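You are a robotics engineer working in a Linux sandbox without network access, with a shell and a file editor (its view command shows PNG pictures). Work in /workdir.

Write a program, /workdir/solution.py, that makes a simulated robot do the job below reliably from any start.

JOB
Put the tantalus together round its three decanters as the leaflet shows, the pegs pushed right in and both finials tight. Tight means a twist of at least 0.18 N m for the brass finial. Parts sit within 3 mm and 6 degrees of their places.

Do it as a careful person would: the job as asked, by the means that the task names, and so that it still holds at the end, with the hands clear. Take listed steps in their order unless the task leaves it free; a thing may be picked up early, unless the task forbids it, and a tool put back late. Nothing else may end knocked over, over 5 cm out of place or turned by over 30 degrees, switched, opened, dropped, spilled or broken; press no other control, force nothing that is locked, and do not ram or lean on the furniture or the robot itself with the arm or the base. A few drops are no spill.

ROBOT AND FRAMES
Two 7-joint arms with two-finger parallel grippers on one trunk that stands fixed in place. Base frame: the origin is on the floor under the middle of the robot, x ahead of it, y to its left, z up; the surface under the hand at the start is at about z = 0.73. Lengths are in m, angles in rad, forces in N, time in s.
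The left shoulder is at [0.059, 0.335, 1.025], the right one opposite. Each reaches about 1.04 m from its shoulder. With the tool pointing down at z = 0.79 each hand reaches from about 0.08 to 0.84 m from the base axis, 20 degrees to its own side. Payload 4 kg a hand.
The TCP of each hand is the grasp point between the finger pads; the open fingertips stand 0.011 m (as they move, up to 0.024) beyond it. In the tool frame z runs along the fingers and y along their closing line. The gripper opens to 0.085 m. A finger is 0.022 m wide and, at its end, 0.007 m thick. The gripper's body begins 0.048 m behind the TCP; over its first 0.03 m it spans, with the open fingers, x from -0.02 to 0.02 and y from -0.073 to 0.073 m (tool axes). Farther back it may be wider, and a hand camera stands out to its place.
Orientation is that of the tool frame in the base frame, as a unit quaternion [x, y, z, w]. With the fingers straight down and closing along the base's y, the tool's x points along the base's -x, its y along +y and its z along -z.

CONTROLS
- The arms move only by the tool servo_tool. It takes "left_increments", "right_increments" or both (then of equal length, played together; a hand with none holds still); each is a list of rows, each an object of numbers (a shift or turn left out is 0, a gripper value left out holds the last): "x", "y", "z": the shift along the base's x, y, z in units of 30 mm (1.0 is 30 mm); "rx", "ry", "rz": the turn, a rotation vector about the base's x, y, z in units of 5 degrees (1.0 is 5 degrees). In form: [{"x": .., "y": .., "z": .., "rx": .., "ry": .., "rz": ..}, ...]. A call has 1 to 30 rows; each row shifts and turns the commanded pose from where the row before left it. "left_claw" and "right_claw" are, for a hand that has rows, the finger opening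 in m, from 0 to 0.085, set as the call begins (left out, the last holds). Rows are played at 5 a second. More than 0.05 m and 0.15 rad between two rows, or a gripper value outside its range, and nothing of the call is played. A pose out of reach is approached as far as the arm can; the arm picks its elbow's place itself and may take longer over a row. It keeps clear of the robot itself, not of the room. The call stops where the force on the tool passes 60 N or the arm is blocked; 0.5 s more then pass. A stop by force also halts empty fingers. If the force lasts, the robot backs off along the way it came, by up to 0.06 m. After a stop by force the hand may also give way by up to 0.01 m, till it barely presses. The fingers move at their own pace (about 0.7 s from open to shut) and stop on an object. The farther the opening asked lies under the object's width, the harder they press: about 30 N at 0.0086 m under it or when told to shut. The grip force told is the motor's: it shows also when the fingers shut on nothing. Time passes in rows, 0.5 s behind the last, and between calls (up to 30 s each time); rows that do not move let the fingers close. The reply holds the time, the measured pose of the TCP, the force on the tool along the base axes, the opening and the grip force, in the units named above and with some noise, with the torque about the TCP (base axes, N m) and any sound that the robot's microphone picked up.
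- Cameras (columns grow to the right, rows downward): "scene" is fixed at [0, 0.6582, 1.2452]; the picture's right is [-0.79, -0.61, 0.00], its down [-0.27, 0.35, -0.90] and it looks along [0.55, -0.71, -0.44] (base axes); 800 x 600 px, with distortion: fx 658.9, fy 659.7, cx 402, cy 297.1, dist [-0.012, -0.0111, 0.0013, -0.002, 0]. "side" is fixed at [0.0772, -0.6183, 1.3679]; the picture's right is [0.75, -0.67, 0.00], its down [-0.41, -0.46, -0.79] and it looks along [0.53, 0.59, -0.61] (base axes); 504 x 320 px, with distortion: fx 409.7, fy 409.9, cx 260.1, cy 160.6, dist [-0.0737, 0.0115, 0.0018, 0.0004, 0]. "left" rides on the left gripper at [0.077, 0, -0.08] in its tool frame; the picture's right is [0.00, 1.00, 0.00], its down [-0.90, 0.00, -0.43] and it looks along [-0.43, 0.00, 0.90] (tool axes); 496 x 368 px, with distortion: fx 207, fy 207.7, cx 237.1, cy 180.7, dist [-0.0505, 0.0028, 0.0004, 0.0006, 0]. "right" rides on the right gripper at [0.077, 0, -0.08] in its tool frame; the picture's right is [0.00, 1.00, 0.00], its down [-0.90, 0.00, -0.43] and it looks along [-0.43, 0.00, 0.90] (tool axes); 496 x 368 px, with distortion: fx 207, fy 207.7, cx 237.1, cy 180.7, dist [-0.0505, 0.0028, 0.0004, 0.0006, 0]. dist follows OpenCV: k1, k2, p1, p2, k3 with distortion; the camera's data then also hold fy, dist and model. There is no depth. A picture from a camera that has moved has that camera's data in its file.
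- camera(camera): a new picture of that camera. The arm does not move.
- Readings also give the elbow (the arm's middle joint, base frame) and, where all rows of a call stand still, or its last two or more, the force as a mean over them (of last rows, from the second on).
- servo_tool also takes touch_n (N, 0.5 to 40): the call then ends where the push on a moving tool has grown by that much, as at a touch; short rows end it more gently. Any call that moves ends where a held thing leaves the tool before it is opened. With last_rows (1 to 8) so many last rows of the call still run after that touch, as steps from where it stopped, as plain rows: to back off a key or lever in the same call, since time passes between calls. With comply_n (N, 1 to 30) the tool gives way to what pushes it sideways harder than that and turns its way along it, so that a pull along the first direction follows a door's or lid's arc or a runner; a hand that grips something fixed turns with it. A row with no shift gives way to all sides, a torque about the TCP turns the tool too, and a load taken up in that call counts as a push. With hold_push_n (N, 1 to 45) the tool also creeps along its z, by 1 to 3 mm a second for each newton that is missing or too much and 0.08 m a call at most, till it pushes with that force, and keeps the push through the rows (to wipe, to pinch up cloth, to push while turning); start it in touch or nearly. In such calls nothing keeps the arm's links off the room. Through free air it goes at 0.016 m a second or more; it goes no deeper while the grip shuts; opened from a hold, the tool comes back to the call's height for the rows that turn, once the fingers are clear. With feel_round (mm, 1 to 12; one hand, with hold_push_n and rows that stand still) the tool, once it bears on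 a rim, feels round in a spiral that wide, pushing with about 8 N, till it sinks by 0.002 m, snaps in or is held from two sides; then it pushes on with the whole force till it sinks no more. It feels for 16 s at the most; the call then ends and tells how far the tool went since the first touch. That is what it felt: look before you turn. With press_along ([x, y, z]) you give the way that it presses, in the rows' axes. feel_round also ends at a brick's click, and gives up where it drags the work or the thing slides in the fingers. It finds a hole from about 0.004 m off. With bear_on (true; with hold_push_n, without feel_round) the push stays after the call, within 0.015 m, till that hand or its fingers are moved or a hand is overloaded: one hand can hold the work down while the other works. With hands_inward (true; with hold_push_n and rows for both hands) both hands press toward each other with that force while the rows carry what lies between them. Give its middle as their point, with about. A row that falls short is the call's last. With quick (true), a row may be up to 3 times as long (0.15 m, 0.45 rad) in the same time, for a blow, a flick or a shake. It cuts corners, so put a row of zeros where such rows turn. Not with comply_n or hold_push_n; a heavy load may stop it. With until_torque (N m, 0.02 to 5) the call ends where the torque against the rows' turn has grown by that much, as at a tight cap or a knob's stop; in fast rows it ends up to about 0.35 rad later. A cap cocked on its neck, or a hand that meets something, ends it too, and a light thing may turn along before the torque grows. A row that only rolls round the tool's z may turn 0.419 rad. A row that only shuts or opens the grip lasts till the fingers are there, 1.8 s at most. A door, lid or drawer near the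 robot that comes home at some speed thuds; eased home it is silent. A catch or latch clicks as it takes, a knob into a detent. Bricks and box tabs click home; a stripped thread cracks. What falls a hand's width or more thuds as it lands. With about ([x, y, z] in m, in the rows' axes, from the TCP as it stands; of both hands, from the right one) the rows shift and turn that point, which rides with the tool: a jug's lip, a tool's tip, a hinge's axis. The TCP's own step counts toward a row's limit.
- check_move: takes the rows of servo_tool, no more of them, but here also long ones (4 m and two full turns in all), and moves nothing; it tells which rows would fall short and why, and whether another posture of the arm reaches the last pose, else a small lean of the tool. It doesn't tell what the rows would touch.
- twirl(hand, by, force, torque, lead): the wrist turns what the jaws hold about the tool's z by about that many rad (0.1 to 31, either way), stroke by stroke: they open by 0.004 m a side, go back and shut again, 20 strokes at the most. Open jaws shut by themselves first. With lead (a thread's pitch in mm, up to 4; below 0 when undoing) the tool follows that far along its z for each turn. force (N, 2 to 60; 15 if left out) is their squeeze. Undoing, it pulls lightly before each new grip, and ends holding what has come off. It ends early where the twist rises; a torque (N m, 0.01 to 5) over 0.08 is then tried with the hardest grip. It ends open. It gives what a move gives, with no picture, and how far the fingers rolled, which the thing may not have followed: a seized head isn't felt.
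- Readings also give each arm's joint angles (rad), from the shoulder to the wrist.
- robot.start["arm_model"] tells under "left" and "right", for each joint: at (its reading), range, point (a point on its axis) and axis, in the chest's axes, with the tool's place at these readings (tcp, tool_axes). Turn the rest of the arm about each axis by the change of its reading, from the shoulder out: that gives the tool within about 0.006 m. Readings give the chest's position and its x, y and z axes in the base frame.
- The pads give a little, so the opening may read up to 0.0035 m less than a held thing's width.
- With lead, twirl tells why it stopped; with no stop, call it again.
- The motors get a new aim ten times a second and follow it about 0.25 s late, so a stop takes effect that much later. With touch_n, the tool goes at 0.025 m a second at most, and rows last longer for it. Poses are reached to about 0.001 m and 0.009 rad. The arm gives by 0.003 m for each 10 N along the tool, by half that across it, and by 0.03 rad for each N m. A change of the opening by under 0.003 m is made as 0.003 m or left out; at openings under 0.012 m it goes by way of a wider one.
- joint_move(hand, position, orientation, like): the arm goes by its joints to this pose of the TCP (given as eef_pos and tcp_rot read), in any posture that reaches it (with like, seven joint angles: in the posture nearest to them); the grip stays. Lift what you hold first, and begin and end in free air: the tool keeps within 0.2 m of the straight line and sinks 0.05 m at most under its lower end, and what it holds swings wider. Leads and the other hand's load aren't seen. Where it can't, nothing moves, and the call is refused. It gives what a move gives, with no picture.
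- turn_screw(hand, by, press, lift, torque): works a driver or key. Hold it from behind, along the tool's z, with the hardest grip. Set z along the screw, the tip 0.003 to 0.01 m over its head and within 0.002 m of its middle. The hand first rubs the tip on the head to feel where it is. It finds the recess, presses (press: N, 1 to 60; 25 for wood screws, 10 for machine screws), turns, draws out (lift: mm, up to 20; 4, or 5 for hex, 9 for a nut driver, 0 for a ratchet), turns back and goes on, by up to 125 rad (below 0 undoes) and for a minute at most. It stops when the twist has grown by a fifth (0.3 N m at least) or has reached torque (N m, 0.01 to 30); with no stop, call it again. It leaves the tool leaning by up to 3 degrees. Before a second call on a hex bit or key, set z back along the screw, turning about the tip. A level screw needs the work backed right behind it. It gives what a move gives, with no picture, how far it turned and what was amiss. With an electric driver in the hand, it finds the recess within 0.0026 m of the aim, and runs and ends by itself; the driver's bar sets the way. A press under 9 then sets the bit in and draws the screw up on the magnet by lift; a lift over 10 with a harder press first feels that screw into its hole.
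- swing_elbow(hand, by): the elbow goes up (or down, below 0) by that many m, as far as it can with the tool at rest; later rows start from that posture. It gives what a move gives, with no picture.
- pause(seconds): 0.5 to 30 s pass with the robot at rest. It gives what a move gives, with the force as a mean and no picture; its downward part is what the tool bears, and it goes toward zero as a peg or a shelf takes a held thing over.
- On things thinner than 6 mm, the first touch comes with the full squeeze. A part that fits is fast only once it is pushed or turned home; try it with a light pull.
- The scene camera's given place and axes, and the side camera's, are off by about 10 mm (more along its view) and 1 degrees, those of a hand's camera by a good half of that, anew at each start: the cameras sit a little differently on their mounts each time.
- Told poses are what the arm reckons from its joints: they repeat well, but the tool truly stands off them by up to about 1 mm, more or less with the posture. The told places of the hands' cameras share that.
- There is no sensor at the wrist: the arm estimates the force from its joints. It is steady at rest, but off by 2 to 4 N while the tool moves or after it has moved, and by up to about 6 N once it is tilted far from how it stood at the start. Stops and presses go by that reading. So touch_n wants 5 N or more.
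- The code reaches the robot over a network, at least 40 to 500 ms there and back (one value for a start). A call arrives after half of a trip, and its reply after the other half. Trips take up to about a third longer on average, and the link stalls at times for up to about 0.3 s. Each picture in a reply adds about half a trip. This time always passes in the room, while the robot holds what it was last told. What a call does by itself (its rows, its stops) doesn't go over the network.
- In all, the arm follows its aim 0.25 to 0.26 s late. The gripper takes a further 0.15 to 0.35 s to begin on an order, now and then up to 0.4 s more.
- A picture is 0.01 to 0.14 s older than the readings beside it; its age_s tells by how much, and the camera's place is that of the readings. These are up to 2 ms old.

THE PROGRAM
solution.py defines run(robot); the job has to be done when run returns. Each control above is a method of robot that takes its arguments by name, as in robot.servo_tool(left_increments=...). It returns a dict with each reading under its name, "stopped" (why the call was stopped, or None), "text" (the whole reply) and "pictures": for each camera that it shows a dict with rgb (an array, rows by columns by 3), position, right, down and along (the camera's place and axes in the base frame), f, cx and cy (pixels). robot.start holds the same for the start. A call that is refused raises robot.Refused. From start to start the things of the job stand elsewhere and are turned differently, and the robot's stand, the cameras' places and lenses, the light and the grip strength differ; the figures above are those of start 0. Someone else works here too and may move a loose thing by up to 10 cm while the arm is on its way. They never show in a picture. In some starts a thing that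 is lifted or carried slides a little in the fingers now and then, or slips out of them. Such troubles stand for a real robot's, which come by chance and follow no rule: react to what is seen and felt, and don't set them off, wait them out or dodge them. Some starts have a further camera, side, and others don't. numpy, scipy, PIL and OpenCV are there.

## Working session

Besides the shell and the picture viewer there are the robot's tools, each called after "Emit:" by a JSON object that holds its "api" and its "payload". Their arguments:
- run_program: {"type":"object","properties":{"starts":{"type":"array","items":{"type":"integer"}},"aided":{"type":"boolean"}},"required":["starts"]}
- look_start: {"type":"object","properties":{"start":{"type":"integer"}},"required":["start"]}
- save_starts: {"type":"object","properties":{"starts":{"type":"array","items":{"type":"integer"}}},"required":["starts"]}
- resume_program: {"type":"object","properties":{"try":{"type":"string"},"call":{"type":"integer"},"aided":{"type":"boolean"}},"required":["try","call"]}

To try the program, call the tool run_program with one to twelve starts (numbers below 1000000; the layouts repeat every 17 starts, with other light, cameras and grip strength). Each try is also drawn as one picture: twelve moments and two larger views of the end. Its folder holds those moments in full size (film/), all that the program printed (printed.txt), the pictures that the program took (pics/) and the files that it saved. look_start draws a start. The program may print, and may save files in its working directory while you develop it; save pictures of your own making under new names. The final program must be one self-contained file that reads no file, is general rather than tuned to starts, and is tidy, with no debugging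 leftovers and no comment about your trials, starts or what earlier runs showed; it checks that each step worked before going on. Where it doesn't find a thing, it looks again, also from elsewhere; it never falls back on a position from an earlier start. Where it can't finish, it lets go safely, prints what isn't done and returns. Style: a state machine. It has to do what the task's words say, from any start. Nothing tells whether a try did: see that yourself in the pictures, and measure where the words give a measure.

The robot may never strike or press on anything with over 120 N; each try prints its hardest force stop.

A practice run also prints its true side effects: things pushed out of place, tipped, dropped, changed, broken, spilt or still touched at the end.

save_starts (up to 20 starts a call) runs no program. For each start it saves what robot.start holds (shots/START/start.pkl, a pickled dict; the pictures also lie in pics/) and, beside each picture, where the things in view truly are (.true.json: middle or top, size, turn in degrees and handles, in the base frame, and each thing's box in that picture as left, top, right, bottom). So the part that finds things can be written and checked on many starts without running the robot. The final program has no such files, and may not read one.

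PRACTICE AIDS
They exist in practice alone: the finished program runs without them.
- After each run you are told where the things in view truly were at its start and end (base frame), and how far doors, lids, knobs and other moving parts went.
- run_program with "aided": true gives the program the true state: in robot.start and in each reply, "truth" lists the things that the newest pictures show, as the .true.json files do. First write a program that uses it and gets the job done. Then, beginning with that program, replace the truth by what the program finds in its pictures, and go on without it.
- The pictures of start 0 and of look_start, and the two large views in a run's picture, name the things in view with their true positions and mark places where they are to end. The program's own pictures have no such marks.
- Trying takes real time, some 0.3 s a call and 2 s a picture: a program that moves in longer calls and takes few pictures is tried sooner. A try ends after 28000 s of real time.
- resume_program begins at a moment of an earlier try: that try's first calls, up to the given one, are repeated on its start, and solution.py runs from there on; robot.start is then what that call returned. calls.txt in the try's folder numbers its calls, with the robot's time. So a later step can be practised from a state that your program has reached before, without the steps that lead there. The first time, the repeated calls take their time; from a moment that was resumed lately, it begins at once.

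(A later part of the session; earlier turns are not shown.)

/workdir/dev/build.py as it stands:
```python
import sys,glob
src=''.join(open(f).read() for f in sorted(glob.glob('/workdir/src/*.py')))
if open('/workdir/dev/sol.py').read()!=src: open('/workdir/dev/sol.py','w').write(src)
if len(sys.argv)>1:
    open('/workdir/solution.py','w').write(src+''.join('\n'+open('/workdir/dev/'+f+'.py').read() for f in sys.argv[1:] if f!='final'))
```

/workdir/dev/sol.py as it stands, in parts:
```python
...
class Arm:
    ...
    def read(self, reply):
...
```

```bash
cd /workdir && python3 dev/build.py final && cat > dev/unused.py <<'EOF'
import ast,re,collections
src=open('/workdir/dev/sol.py').read(); tree=ast.parse(src)
words=collections.Counter(re.findall(r'[A-Za-z_][A-Za-z_0-9]*',re.sub(r'""".*?"""','',src,flags=re.S)))
names=set()
for n in ast.walk(tree):
    if isinstance(n,(ast.FunctionDef,ast.ClassDef)): names.add(n.name)
    if isinstance(n,ast.Name) and isinstance(n.ctx,ast.Store): names.add(n.id)
    if isinstance(n,ast.Attribute) and isinstance(n.ctx,ast.Store): names.add(n.attr)
    if isinstance(n,ast.arg): names.add(n.arg)
print('once:',[n for n in names if words[n]<2])
for f in ast.walk(tree):
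    if isinstance(f,ast.FunctionDef):
        st={n.id for n in ast.walk(f) if isinstance(n,ast.Name) and isinstance(n.ctx,ast.Store)}|{a.arg for a in f.args.args}
        ld={n.id for n in ast.walk(f) if isinstance(n,ast.Name) and isinstance(n.ctx,ast.Load)}
        u=st-ld-{'_','self'}
        if u: print(f.name,u)
attrs_st={n.attr for n in ast.walk(tree) if isinstance(n,ast.Attribute) and isinstance(n.ctx,ast.Store)}
attrs_ld={n.attr for n in ast.walk(tree) if isinstance(n,ast.Attribute) and isinstance(n.ctx,ast.Load)}
print('attrs',attrs_st-attrs_ld)
L=[len(l) for l in src.splitlines()]
print(max(L),sum(l>110 for l in L),sum(l>100 for l in L),len(L))
EOF
python3 dev/unused.py; grep -n -i "truth\|open(\|pickle\|debug\|start [0-9]\|TODO" solution.py | head; cmp solution.py dev/sol.py && echo same; head -c 600 runs/029_start64/log.txt
```

```text
once: []
attrs set()
116 19 89 2483
same
   0      0  SURVEY cpu 0
   2      3   go r [ 430 -469 1050    0    0  280] n2 3s twist 300/300 bend 1.33 q [-0.405, 0.218, -0.052, 1.597, 0.012, 1.328, 2.098]
   3      6   SWING left [-0.52, 0.67, -1.23, 1.34, 0.62, 1.55, 2.5] -> [0.13, 0.4, 0.01, 1.36, -0.0, 1.38, 3.03] elbow [0.222, 0.315, 1.413] None
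   5      8   go l [ 450  150 1020    0    0   10] n2 2s twist 35/35 bend 1.27 q [0.421, 0.316, -0.012, 1.564, 0.005, 1.264, 2.538]
   8     11   go l [ 620  220 1019    0    0   20] n2 2s twist 30/32 bend 1.48 q [0.227, 0.66, 0.077, 1.002, -0.049, 1.482, 2.625]
  11     14   go l [ 500  380
```

Emit:
{"api": "run_program", "payload": {"starts": [100,101,102,103,104,105,106,107,108]}}

```text
start 100: the program ran to its end; ended at 2283 s after 1044 calls; force stops 0; side effects: none; picture: runs/030_start100/film.png
truly, at the start (base frame, m): tantalus plinth middle [0.597, -0.144, 0.747], turned -92.0 degrees; green decanter middle [0.782, 0.098, 0.797], turned -168.0 degrees; green stopper middle [0.613, 0.087, 0.756], turned 59.0 degrees; red decanter middle [0.493, 0.061, 0.797], turned 91.0 degrees; red stopper middle [0.469, 0.158, 0.756], turned 43.0 degrees; blue decanter middle [0.691, 0.122, 0.797], turned 114.0 degrees; blue stopper middle [0.572, 0.15, 0.756], turned 78.0 degrees; locking bar middle [0.713, -0.175, 0.759], turned -91.0 degrees; end post middle [0.578, -0.377, 0.753], turned 81.0 degrees; brass peg middle [0.435, -0.132, 0.746], turned 90.0 degrees; end post middle [0.677, -0.483, 0.753], turned 114.0 degrees; brass peg middle [0.435, -0.188, 0.746], turned 90.0 degrees; brass finial middle [0.413, -0.249, 0.743], turned 71.0 degrees; brass finial middle [0.485, -0.275, 0.743], turned 16.0 degrees; tantalus leaflet middle [0.882, -0.178, 0.863], turned -83.0 degrees
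truly, at the end (base frame, m): tantalus plinth middle [0.59, -0.151, 0.747], turned -100.0 degrees; green decanter middle [0.601, -0.079, 0.817], turned -102.0 degrees; green stopper middle [0.601, -0.079, 0.893], turned 66.0 degrees; red decanter middle [0.589, -0.151, 0.817], turned 95.0 degrees; red stopper middle [0.589, -0.151, 0.893], turned 45.0 degrees; blue decanter middle [0.578, -0.222, 0.817], turned 118.0 degrees; blue stopper middle [0.578, -0.222, 0.893], turned 84.0 degrees; locking bar middle [0.59, -0.152, 0.952], turned 80.0 degrees; end post middle [0.612, -0.025, 0.842], turned 79.0 degrees; brass peg middle [0.592, -0.022, 0.749], turned 80.0 degrees; end post middle [0.567, -0.277, 0.842], turned 79.0 degrees; brass peg middle [0.548, -0.273, 0.749], turned 79.0 degrees; brass finial middle [0.567, -0.277, 0.95], turned 27.0 degrees; brass finial middle [0.612, -0.025, 0.95], turned 18.0 degrees; top end middle [0.553, 0.615, 0.752], turned -90.0 degrees
bar: the bar is not where it was
The tantalus is together.

start 101: the program ran to its end; ended at 2398 s after 1013 calls; force stops 0; side effects: none; picture: runs/030_start101/film.png
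truly, at the start (base frame, m): tantalus plinth middle [0.615, -0.058, 0.747], turned -91.0 degrees; green decanter middle [0.854, 0.224, 0.797], turned -128.0 degrees; green stopper middle [0.788, 0.132, 0.756], turned -148.0 degrees; red decanter middle [0.556, 0.18, 0.797], turned 83.0 degrees; red stopper middle [0.759, 0.208, 0.756], turned -39.0 degrees; blue decanter middle [0.668, 0.166, 0.797], turned -124.0 degrees; blue stopper middle [0.448, 0.024, 0.756], turned -30.0 degrees; locking bar middle [0.772, -0.065, 0.759], turned -78.0 degrees; end post middle [0.561, -0.248, 0.753], turned 92.0 degrees; brass peg middle [0.485, -0.032, 0.746], turned 90.0 degrees; end post middle [0.733, -0.366, 0.753], turned 112.0 degrees; brass peg middle [0.485, -0.088, 0.746], turned 90.0 degrees; brass finial middle [0.441, -0.173, 0.743], turned 28.0 degrees; brass finial middle [0.431, -0.335, 0.743], turned 48.0 degrees; top end middle [0.603, 0.715, 0.752], turned -90.0 degrees
truly, at the end (base frame, m): tantalus plinth middle [0.59, -0.078, 0.747], turned -86.0 degrees; green decanter middle [0.586, -0.007, 0.817], turned -49.0 degrees; green stopper middle [0.586, -0.007, 0.893], turned 173.0 degrees; red decanter middle [0.589, -0.078, 0.817], turned 73.0 degrees; red stopper middle [0.589, -0.078, 0.893], turned -35.0 degrees; blue decanter middle [0.595, -0.149, 0.817], turned -118.0 degrees; blue stopper middle [0.595, -0.149, 0.893], turned -23.0 degrees; locking bar middle [0.59, -0.078, 0.952], turned 94.0 degrees; end post middle [0.581, 0.05, 0.842], turned 94.0 degrees; brass peg middle [0.562, 0.049, 0.749], turned 94.0 degrees; end post middle [0.598, -0.206, 0.842], turned 93.0 degrees; brass peg middle [0.578, -0.207, 0.749], turned 93.0 degrees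; brass finial middle [0.581, 0.05, 0.95], turned 13.0 degrees; brass finial middle [0.598, -0.206, 0.95], turned 34.0 degrees; top end middle [0.603, 0.715, 0.752], turned -90.0 degrees
posts: joint_move was refused: it found no way there; nothing moved
decanters: there is no clear path for the right hand
The tantalus is together.

start 102: the program ran to its end; ended at 2147 s after 1101 calls; force stops 0; side effects: none; picture: runs/030_start102/film.png
truly, at the start (base frame, m): tantalus plinth middle [0.528, -0.004, 0.747], turned -93.0 degrees; green decanter middle [0.776, 0.291, 0.797], turned 141.0 degrees; green stopper middle [0.478, 0.292, 0.756], turned -23.0 degrees; red decanter middle [0.447, 0.221, 0.797], turned 5.0 degrees; red stopper middle [0.435, 0.129, 0.756], turned 125.0 degrees; blue decanter middle [0.587, 0.226, 0.797], turned 90.0 degrees; blue stopper middle [0.38, 0.078, 0.756], turned 15.0 degrees; locking bar middle [0.679, -0.031, 0.759], turned -90.0 degrees; end post middle [0.481, -0.217, 0.753], turned 81.0 degrees; brass peg middle [0.385, 0.018, 0.746], turned 90.0 degrees; end post middle [0.597, -0.295, 0.753], turned 86.0 degrees; brass peg middle [0.385, -0.038, 0.746], turned 90.0 degrees; brass finial middle [0.336, -0.087, 0.743], turned -168.0 degrees; brass finial middle [0.397, -0.115, 0.743], turned -85.0 degrees; tantalus leaflet middle [0.816, 0.007, 0.863], turned -89.0 degrees
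truly, at the end (base frame, m): tantalus plinth middle [0.557, -0.007, 0.747], turned -98.0 degrees; green decanter middle [0.568, 0.065, 0.817], turned -123.0 degrees; green stopper middle [0.568, 0.065, 0.893], turned -18.0 degrees; red decanter middle [0.558, -0.006, 0.817], turned 11.0 degrees; red stopper middle [0.558, -0.006, 0.893], turned 128.0 degrees; blue decanter middle [0.548, -0.078, 0.817], turned 97.0 degrees; blue stopper middle [0.548, -0.077, 0.893], turned 21.0 degrees; locking bar middle [0.558, -0.007, 0.952], turned 82.0 degrees; end post middle [0.576, 0.12, 0.842], turned 81.0 degrees; brass peg middle [0.556, 0.123, 0.749], turned 81.0 degrees; end post middle [0.539, -0.134, 0.842], turned 81.0 degrees; brass peg middle [0.52, -0.131, 0.749], turned 81.0 degrees; brass finial middle [0.576, 0.12, 0.95], turned 177.0 degrees; brass finial middle [0.539, -0.134, 0.95], turned -137.0 degrees
bar: the bar is not where it was
The tantalus is together.

start 103: the program ran to its end; ended at 2726 s after 1533 calls; force stops 0; side effects: none; picture: runs/030_start103/film.png
truly, at the start (base frame, m): tantalus plinth middle [0.691, -0.058, 0.747], turned -99.0 degrees; green decanter middle [0.796, 0.203, 0.797], turned 63.0 degrees; green stopper middle [0.463, -0.196, 0.756], turned -20.0 degrees; red decanter middle [0.578, 0.232, 0.797], turned 134.0 degrees; red stopper middle [0.566, 0.009, 0.756], turned -45.0 degrees; blue decanter middle [0.697, 0.248, 0.797], turned 11.0 degrees; blue stopper middle [0.484, 0.259, 0.756], turned -13.0 degrees; locking bar middle [0.81, -0.019, 0.759], turned 90.0 degrees; end post middle [0.678, -0.249, 0.753], turned 90.0 degrees; brass peg middle [0.535, -0.032, 0.746], turned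 90.0 degrees; end post middle [0.617, -0.358, 0.753], turned 113.0 degrees; brass peg middle [0.535, -0.088, 0.746], turned 90.0 degrees; brass finial middle [0.579, -0.148, 0.743], turned -124.0 degrees; brass finial middle [0.483, -0.31, 0.743], turned -9.0 degrees
truly, at the end (base frame, m): tantalus plinth middle [0.639, -0.079, 0.747], turned -84.0 degrees; green decanter middle [0.631, -0.009, 0.817], turned 99.0 degrees; green stopper middle [0.631, -0.009, 0.893], turned -15.0 degrees; red decanter middle [0.639, -0.079, 0.817], turned 96.0 degrees; red stopper middle [0.639, -0.079, 0.893], turned -36.0 degrees; blue decanter middle [0.646, -0.151, 0.817], turned 21.0 degrees; blue stopper middle [0.646, -0.151, 0.893], turned -8.0 degrees; locking bar middle [0.639, -0.08, 0.952], turned 96.0 degrees; end post middle [0.625, 0.048, 0.842], turned 96.0 degrees; brass peg middle [0.605, 0.045, 0.749], turned 96.0 degrees; end post middle [0.652, -0.206, 0.842], turned 95.0 degrees; brass peg middle [0.632, -0.208, 0.749], turned 95.0 degrees; brass finial middle [0.652, -0.206, 0.95], turned -133.0 degrees; brass finial middle [0.625, 0.048, 0.95], turned 168.0 degrees
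finials: the finial does not go in
The tantalus is together.

start 104: the program ran to its end; ended at 1905 s after 1033 calls; force stops 0; side effects: none; picture: runs/030_start104/film.png
truly, at the start (base frame, m): tantalus plinth middle [0.565, -0.16, 0.747], turned -89.0 degrees; green decanter middle [0.818, 0.119, 0.797], turned -86.0 degrees; green stopper middle [0.451, -0.256, 0.756], turned 5.0 degrees; red decanter middle [0.507, 0.079, 0.797], turned 80.0 degrees; red stopper middle [0.395, -0.078, 0.756], turned 0.0 degrees; blue decanter middle [0.659, 0.125, 0.797], turned -114.0 degrees; blue stopper middle [0.595, 0.051, 0.756], turned -176.0 degrees; locking bar middle [0.698, -0.117, 0.759], turned 77.0 degrees; end post middle [0.512, -0.355, 0.753], turned 89.0 degrees; brass peg middle [0.435, -0.132, 0.746], turned 90.0 degrees; end post middle [0.527, -0.461, 0.753], turned 110.0 degrees; brass peg middle [0.435, -0.188, 0.746], turned 90.0 degrees; brass finial middle [0.398, -0.266, 0.743], turned -107.0 degrees; brass finial middle [0.359, -0.398, 0.743], turned 140.0 degrees
truly, at the end (base frame, m): tantalus plinth middle [0.587, -0.16, 0.747], turned -101.0 degrees; green decanter middle [0.601, -0.088, 0.817], turned -38.0 degrees; green stopper middle [0.601, -0.088, 0.893], turned 10.0 degrees; red decanter middle [0.587, -0.16, 0.817], turned 84.0 degrees; red stopper middle [0.587, -0.16, 0.893], turned 6.0 degrees; blue decanter middle [0.574, -0.231, 0.817], turned -110.0 degrees; blue stopper middle [0.574, -0.231, 0.893], turned -172.0 degrees; locking bar middle [0.587, -0.16, 0.952], turned 79.0 degrees; end post middle [0.611, -0.034, 0.842], turned 78.0 degrees; brass peg middle [0.592, -0.03,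 0.749], turned 78.0 degrees; end post middle [0.562, -0.285, 0.843], turned 78.0 degrees; brass peg middle [0.542, -0.281, 0.749], turned 78.0 degrees; brass finial middle [0.611, -0.034, 0.95], turned -123.0 degrees; brass finial middle [0.562, -0.284, 0.95], turned 161.0 degrees; top end middle [0.553, 0.615, 0.752], turned -90.0 degrees
The tantalus is together.

start 105: the program ran to its end; ended at 2003 s after 1063 calls; force stops 0; side effects: none; picture: runs/030_start105/film.png
truly, at the start (base frame, m): tantalus plinth middle [0.525, -0.08, 0.747], turned -92.0 degrees; green decanter middle [0.731, 0.13, 0.797], turned 108.0 degrees; green stopper middle [0.308, 0.171, 0.756], turned -114.0 degrees; red decanter middle [0.459, 0.15, 0.797], turned 112.0 degrees; red stopper middle [0.573, 0.235, 0.756], turned 173.0 degrees; blue decanter middle [0.63, 0.147, 0.797], turned 25.0 degrees; blue stopper middle [0.51, 0.266, 0.756], turned -32.0 degrees; locking bar middle [0.677, -0.08, 0.759], turned -83.0 degrees; end post middle [0.576, -0.278, 0.753], turned 95.0 degrees; brass peg middle [0.385, -0.032, 0.746], turned 90.0 degrees; end post middle [0.499, -0.38, 0.753], turned 94.0 degrees; brass peg middle [0.385, -0.088, 0.746], turned 90.0 degrees; brass finial middle [0.356, -0.249, 0.743], turned 165.0 degrees; brass finial middle [0.426, -0.285, 0.743], turned 67.0 degrees
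truly, at the end (base frame, m): tantalus plinth middle [0.537, -0.086, 0.747], turned -99.0 degrees; green decanter middle [0.548, -0.014, 0.817], turned 145.0 degrees; green stopper middle [0.548, -0.014, 0.893], turned -77.0 degrees; red decanter middle [0.536, -0.086, 0.817], turned 117.0 degrees; red stopper middle [0.536, -0.086, 0.893], turned -180.0 degrees; blue decanter middle [0.526, -0.157, 0.817], turned 31.0 degrees; blue stopper middle [0.526, -0.157, 0.893], turned -29.0 degrees; locking bar middle [0.537, -0.087, 0.952], turned -99.0 degrees; end post middle [0.557, 0.04, 0.842], turned 81.0 degrees; brass peg middle [0.537, 0.043, 0.749], turned 81.0 degrees; end post middle [0.517, -0.213, 0.842], turned 80.0 degrees; brass peg middle [0.497, -0.209, 0.749], turned 80.0 degrees; brass finial middle [0.517, -0.212, 0.95], turned 140.0 degrees; brass finial middle [0.557, 0.04, 0.95], turned 49.0 degrees; top end middle [0.503, 0.715, 0.752], turned -90.0 degrees
bar: the bar is not where it was
The tantalus is together.

start 106: the program ran to its end; ended at 2325 s after 1079 calls; force stops 0; side effects: none; picture: runs/030_start106/film.png
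truly, at the start (base frame, m): tantalus plinth middle [0.695, -0.033, 0.747], turned -92.0 degrees; green decanter middle [0.839, 0.194, 0.797], turned -107.0 degrees; green stopper middle [0.611, 0.195, 0.756], turned 36.0 degrees; red decanter middle [0.693, 0.196, 0.797], turned -116.0 degrees; red stopper middle [0.555, -0.102, 0.756], turned -47.0 degrees; blue decanter middle [0.715, 0.291, 0.797], turned 98.0 degrees; blue stopper middle [0.473, 0.292, 0.756], turned -85.0 degrees; locking bar middle [0.8, -0.03, 0.759], turned -91.0 degrees; end post middle [0.624, -0.241, 0.753], turned 93.0 degrees; brass peg middle [0.535, 0.018, 0.746], turned 90.0 degrees; end post middle [0.699, -0.337, 0.753], turned 77.0 degrees; brass peg middle [0.535, -0.038, 0.746], turned 90.0 degrees; brass finial middle [0.477, -0.174, 0.743], turned 116.0 degrees; brass finial middle [0.536, -0.34, 0.743], turned -31.0 degrees
truly, at the end (base frame, m): tantalus plinth middle [0.635, -0.043, 0.747], turned -88.0 degrees; green decanter middle [0.633, 0.027, 0.817], turned -104.0 degrees; green stopper middle [0.633, 0.027, 0.893], turned 38.0 degrees; red decanter middle [0.635, -0.043, 0.817], turned -113.0 degrees; red stopper middle [0.635, -0.043, 0.893], turned -44.0 degrees; blue decanter middle [0.638, -0.116, 0.817], turned 101.0 degrees; blue stopper middle [0.638, -0.116, 0.893], turned 23.0 degrees; locking bar middle [0.636, -0.044, 0.952], turned 92.0 degrees; end post middle [0.632, 0.084, 0.842], turned 91.0 degrees; brass peg middle [0.612, 0.084, 0.749], turned 91.0 degrees; end post middle [0.64, -0.171, 0.842], turned 91.0 degrees; brass peg middle [0.62, -0.172, 0.749], turned 91.0 degrees; brass finial middle [0.632, 0.084, 0.95], turned 103.0 degrees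; brass finial middle [0.64, -0.171, 0.95], turned -45.0 degrees
posts: the right wrist has folded over on the way
posts: the post is not where it was
stoppers: the blue stopper is not seen in its place
The tantalus is together.

start 107: the program ran to its end; ended at 4118 s after 1952 calls; force stops 0; side effects: none; picture: runs/030_start107/film.png
truly, at the start (base frame, m): tantalus plinth middle [0.664, -0.071, 0.747], turned -90.0 degrees; green decanter middle [0.715, 0.146, 0.797], turned 8.0 degrees; green stopper middle [0.542, 0.039, 0.756], turned -131.0 degrees; red decanter middle [0.599, 0.237, 0.797], turned 122.0 degrees; red stopper middle [0.589, 0.137, 0.756], turned 46.0 degrees; blue decanter middle [0.775, 0.23, 0.797], turned 95.0 degrees; blue stopper middle [0.476, 0.032, 0.756], turned 112.0 degrees; locking bar middle [0.78, -0.089, 0.759], turned -87.0 degrees; end post middle [0.715, -0.282, 0.753], turned 96.0 degrees; brass peg middle [0.535, -0.032, 0.746], turned 90.0 degrees; end post middle [0.675, -0.376, 0.753], turned 95.0 degrees; brass peg middle [0.535, -0.088, 0.746], turned 90.0 degrees; brass finial middle [0.481, -0.182, 0.743], turned 59.0 degrees; brass finial middle [0.533, -0.351, 0.743], turned -12.0 degrees
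truly, at the end (base frame, m): tantalus plinth middle [0.621, -0.029, 0.747], turned -92.0 degrees; green decanter middle [0.624, 0.044, 0.817], turned 5.0 degrees; green stopper middle [0.624, 0.044, 0.893], turned -147.0 degrees; red decanter middle [0.622, -0.029, 0.817], turned 123.0 degrees; red stopper middle [0.622, -0.03, 0.893], turned 156.0 degrees; blue decanter middle [0.619, -0.1, 0.817], turned 78.0 degrees; blue stopper middle [0.619, -0.1, 0.893], turned 111.0 degrees; locking bar middle [0.622, -0.029, 0.952], turned -92.0 degrees; end post middle [0.625, 0.099, 0.842], turned 87.0 degrees; brass peg middle [0.605, 0.1, 0.749], turned 88.0 degrees; end post middle [0.617, -0.156, 0.843], turned 87.0 degrees; brass peg middle [0.597, -0.155, 0.749], turned 87.0 degrees; brass finial middle [0.625, 0.099, 0.95], turned 10.0 degrees; brass finial middle [0.617, -0.155, 0.95], turned -8.0 degrees
pegs: the peg is not seen in its place
review: the right arm fell short of its goal
stoppers: the red stopper is not seen in its place
bar: the bar does not sit right
The tantalus is together.

start 108: the program ran to its end; ended at 2299 s after 1360 calls; force stops 0; side effects: none; picture: runs/030_start108/film.png
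truly, at the start (base frame, m): tantalus plinth middle [0.695, -0.074, 0.747], turned -95.0 degrees; green decanter middle [0.838, 0.151, 0.797], turned 3.0 degrees; green stopper middle [0.567, 0.028, 0.756], turned 137.0 degrees; red decanter middle [0.596, 0.211, 0.797], turned 145.0 degrees; red stopper middle [0.459, 0.238, 0.756], turned 116.0 degrees; blue decanter middle [0.722, 0.17, 0.797], turned 95.0 degrees; blue stopper middle [0.593, 0.135, 0.756], turned -86.0 degrees; locking bar middle [0.825, -0.053, 0.759], turned -103.0 degrees; end post middle [0.732, -0.276, 0.753], turned 90.0 degrees; brass peg middle [0.535, -0.032, 0.746], turned 90.0 degrees; end post middle [0.714, -0.368, 0.753], turned 96.0 degrees; brass peg middle [0.535, -0.088, 0.746], turned 90.0 degrees; brass finial middle [0.538, -0.291, 0.743], turned -63.0 degrees; brass finial middle [0.519, -0.386, 0.743], turned 177.0 degrees
truly, at the end (base frame, m): tantalus plinth middle [0.64, -0.082, 0.747], turned -88.0 degrees; green decanter middle [0.638, -0.01, 0.817], turned 34.0 degrees; green stopper middle [0.638, -0.011, 0.893], turned 139.0 degrees; red decanter middle [0.639, -0.081, 0.817], turned 131.0 degrees; red stopper middle [0.64, -0.081, 0.893], turned 115.0 degrees; blue decanter middle [0.644, -0.154, 0.817], turned 97.0 degrees; blue stopper middle [0.644, -0.154, 0.893], turned -127.0 degrees; locking bar middle [0.64, -0.082, 0.952], turned -88.0 degrees; end post middle [0.635, 0.046, 0.843], turned 91.0 degrees; brass peg middle [0.625, -0.211, 0.749], turned 92.0 degrees; end post middle [0.644, -0.21, 0.843], turned 92.0 degrees; brass peg middle [0.615, 0.045, 0.749], turned 92.0 degrees; brass finial middle [0.635, 0.046, 0.95], turned 59.0 degrees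; brass finial middle [0.644, -0.21, 0.95], turned 163.0 degrees
finials: the finial is not where it was
The tantalus is together.
```

```bash
cd /workdir && ls runs/030_start107 && head -5 runs/030_start107/calls.txt && grep -h twirl runs/030_start100/calls.txt | cut -c1-330; for s in 100 101 102 103 104 105 106 107 108; do echo $s $(grep -c twirl runs/030_start$s/calls.txt) $(grep -ci "thud\|crack" runs/030_start$s/calls.txt); done
```

```text
calls.txt
film
film.png
pics
printed.txt
solution.py
1 3.4 s swing_elbow
2 4.0 s check_move
3 7.9 s servo_tool
4 10.1 s swing_elbow
5 10.6 s check_move
932 1752.5 s twirl
946 1823.9 s twirl
947 1882.5 s twirl
948 1938.4 s twirl
1012 2057.2 s twirl
1024 2135.1 s twirl
1025 2193.9 s twirl
1026 2248.5 s twirl
100 8 0
101 8 0
102 8 0
103 8 0
104 8 0
105 8 0
106 8 0
107 8 0
108 8 0
```

View /workdir/runs/030_start107/film.png

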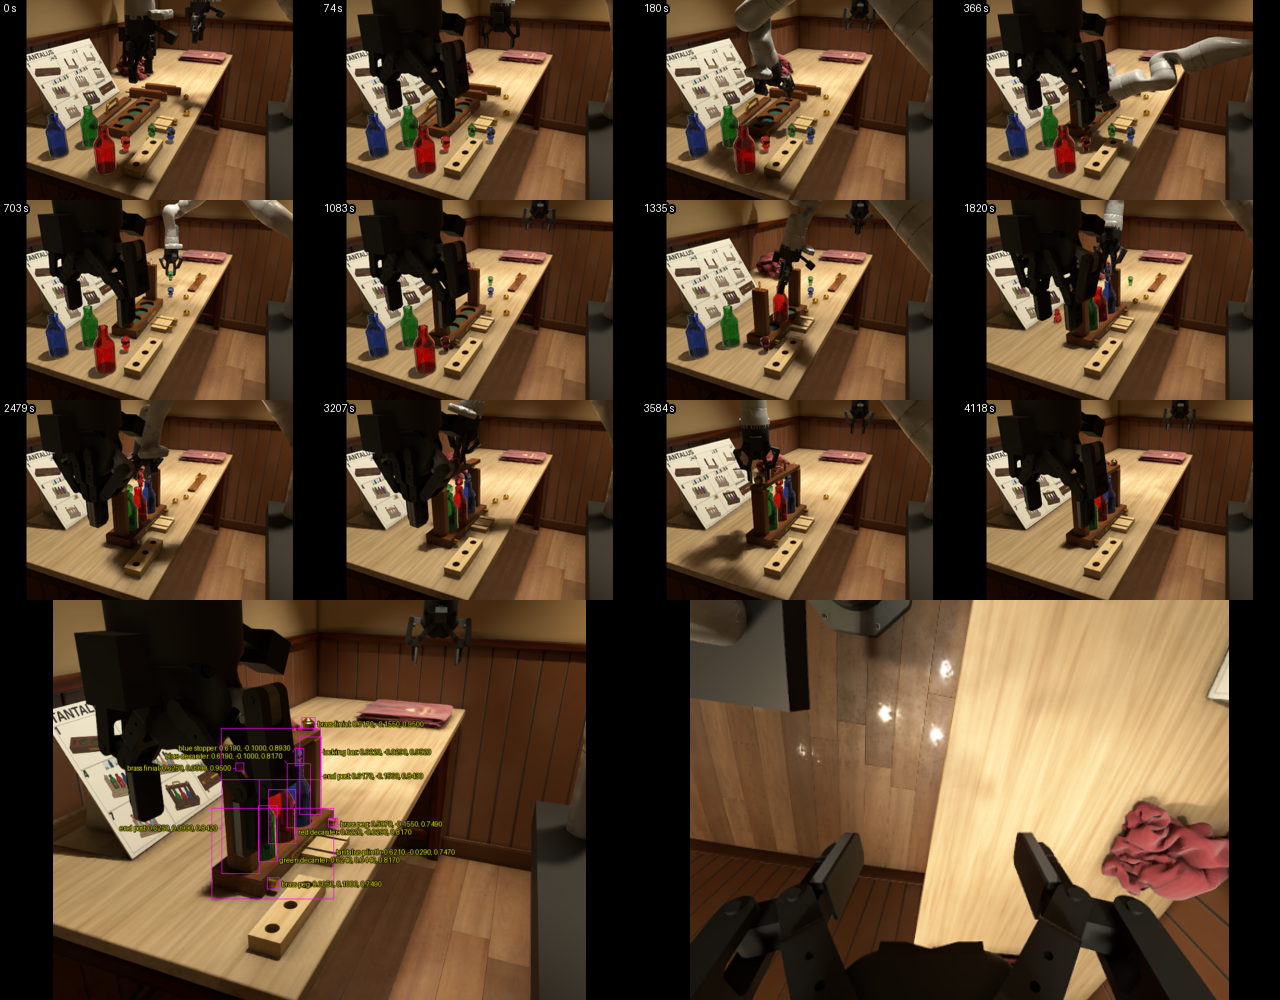

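```bash
cd /workdir; ls view pics | head -40; ls runs | head -8
```

```text
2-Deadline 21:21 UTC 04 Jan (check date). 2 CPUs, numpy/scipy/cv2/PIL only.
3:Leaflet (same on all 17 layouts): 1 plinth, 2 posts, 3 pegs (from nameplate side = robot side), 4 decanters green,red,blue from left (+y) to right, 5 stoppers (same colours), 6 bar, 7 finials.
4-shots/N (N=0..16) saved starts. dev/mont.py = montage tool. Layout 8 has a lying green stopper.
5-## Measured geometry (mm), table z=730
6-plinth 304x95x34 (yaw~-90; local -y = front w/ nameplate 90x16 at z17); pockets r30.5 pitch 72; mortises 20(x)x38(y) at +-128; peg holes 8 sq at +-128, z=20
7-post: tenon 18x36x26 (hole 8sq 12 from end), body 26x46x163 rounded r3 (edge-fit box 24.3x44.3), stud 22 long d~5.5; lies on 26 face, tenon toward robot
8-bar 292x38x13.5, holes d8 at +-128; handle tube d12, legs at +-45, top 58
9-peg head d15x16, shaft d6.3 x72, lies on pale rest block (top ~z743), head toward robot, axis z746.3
--
pics:

view:
a.png
b.png
002_start0
003_start0
004_start0
005_start0
006_start0
007_start0
008_start0
009_start0
```

```bash
cd /workdir && ls runs/002_start0/pics | head -40 | tr '\n' ' '; python3 - <<'EOF'
import glob,cv2,numpy as np
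best=[]
for f in glob.glob('/workdir/runs/00[2-4]_start0/pics/*.png'):
    im=cv2.imread(f); 
    if im.shape[1]>600: continue
    hsv=cv2.cvtColor(im,cv2.COLOR_BGR2HSV)
    best.append((((hsv[...,1]<70)&(hsv[...,2]>170)).mean(),f))
best.sort(reverse=True); print(best[:4])
ims=[cv2.resize(cv2.imread(f),(744,552),interpolation=cv2.INTER_CUBIC) for _,f in best[:4]]
cv2.imwrite('/workdir/view/a.png',np.vstack([np.hstack(ims[:2]),np.hstack(ims[2:])]))
EOF
```

```text
[]ls: cannot access 'runs/002_start0/pics': No such file or directory
Traceback (most recent call last):
  File "<stdin>", line 10, in <module>
ValueError: need at least one array to concatenate
```

View /workdir/view/a.png

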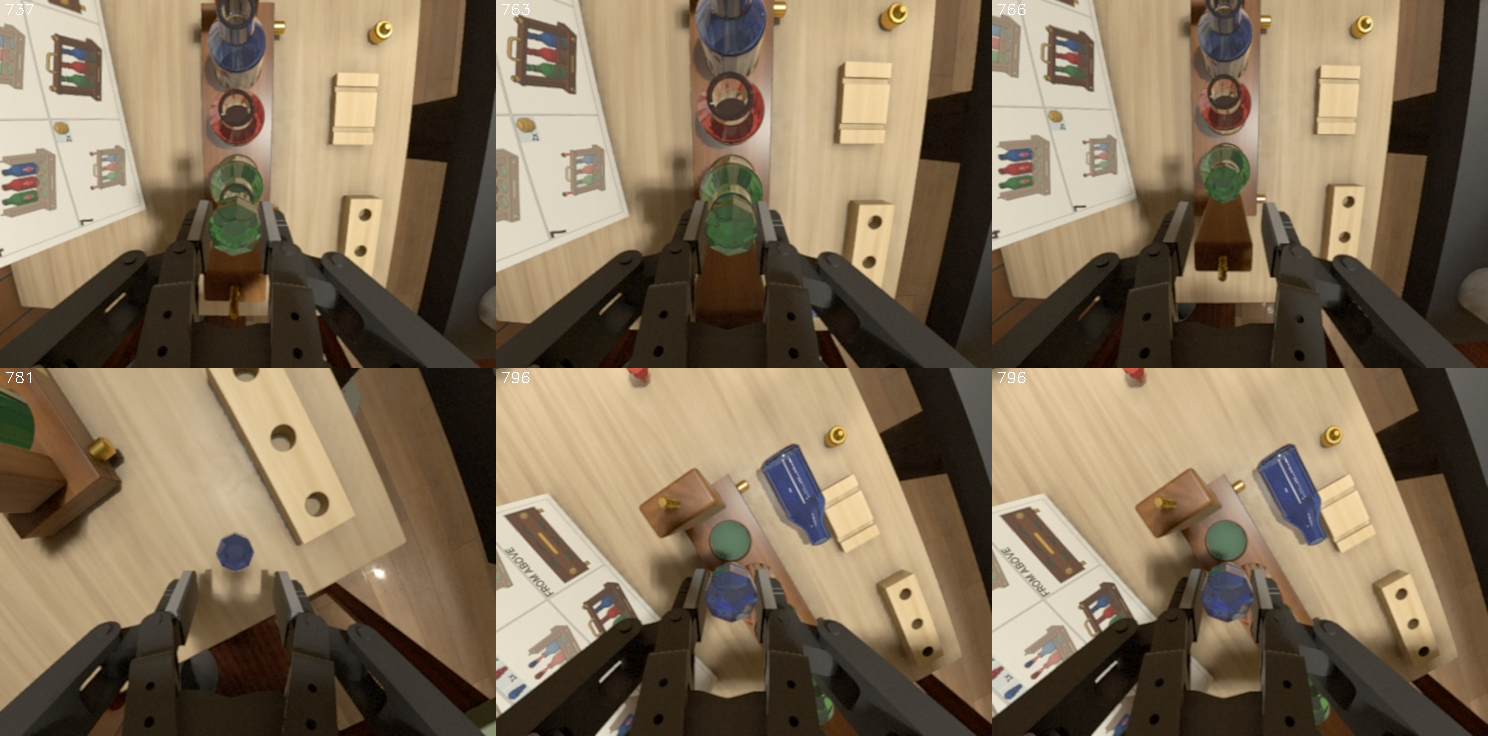

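```bash
cd /workdir && python3 - <<'EOF'
import glob,cv2,numpy as np
best=[]
for f in glob.glob('/workdir/runs/030_start10[78]/pics/*.png'):
    im=cv2.imread(f)
    if im.shape[1]!=496: continue
    hsv=cv2.cvtColor(im,cv2.COLOR_BGR2HSV)
    best.append((((hsv[...,1]<50)&(hsv[...,2]>140)).mean(),f))
best.sort(reverse=True); print(best[:4])
ims=[cv2.resize(cv2.imread(f),(744,552),interpolation=cv2.INTER_CUBIC) for _,f in best[:8:2]]
cv2.imwrite('/workdir/view/a.png',np.vstack([np.hstack(ims[:2]),np.hstack(ims[2:])]))
EOF
```

```text
[(np.float64(0.19783813990182328), '/workdir/runs/030_start108/pics/094_right.png'), (np.float64(0.16290651297335204), '/workdir/runs/030_start108/pics/101_right.png'), (np.float64(0.14166593618513323), '/workdir/runs/030_start107/pics/1615_right.png'), (np.float64(0.13601748772791022), '/workdir/runs/030_start107/pics/1681_right.png')]
```

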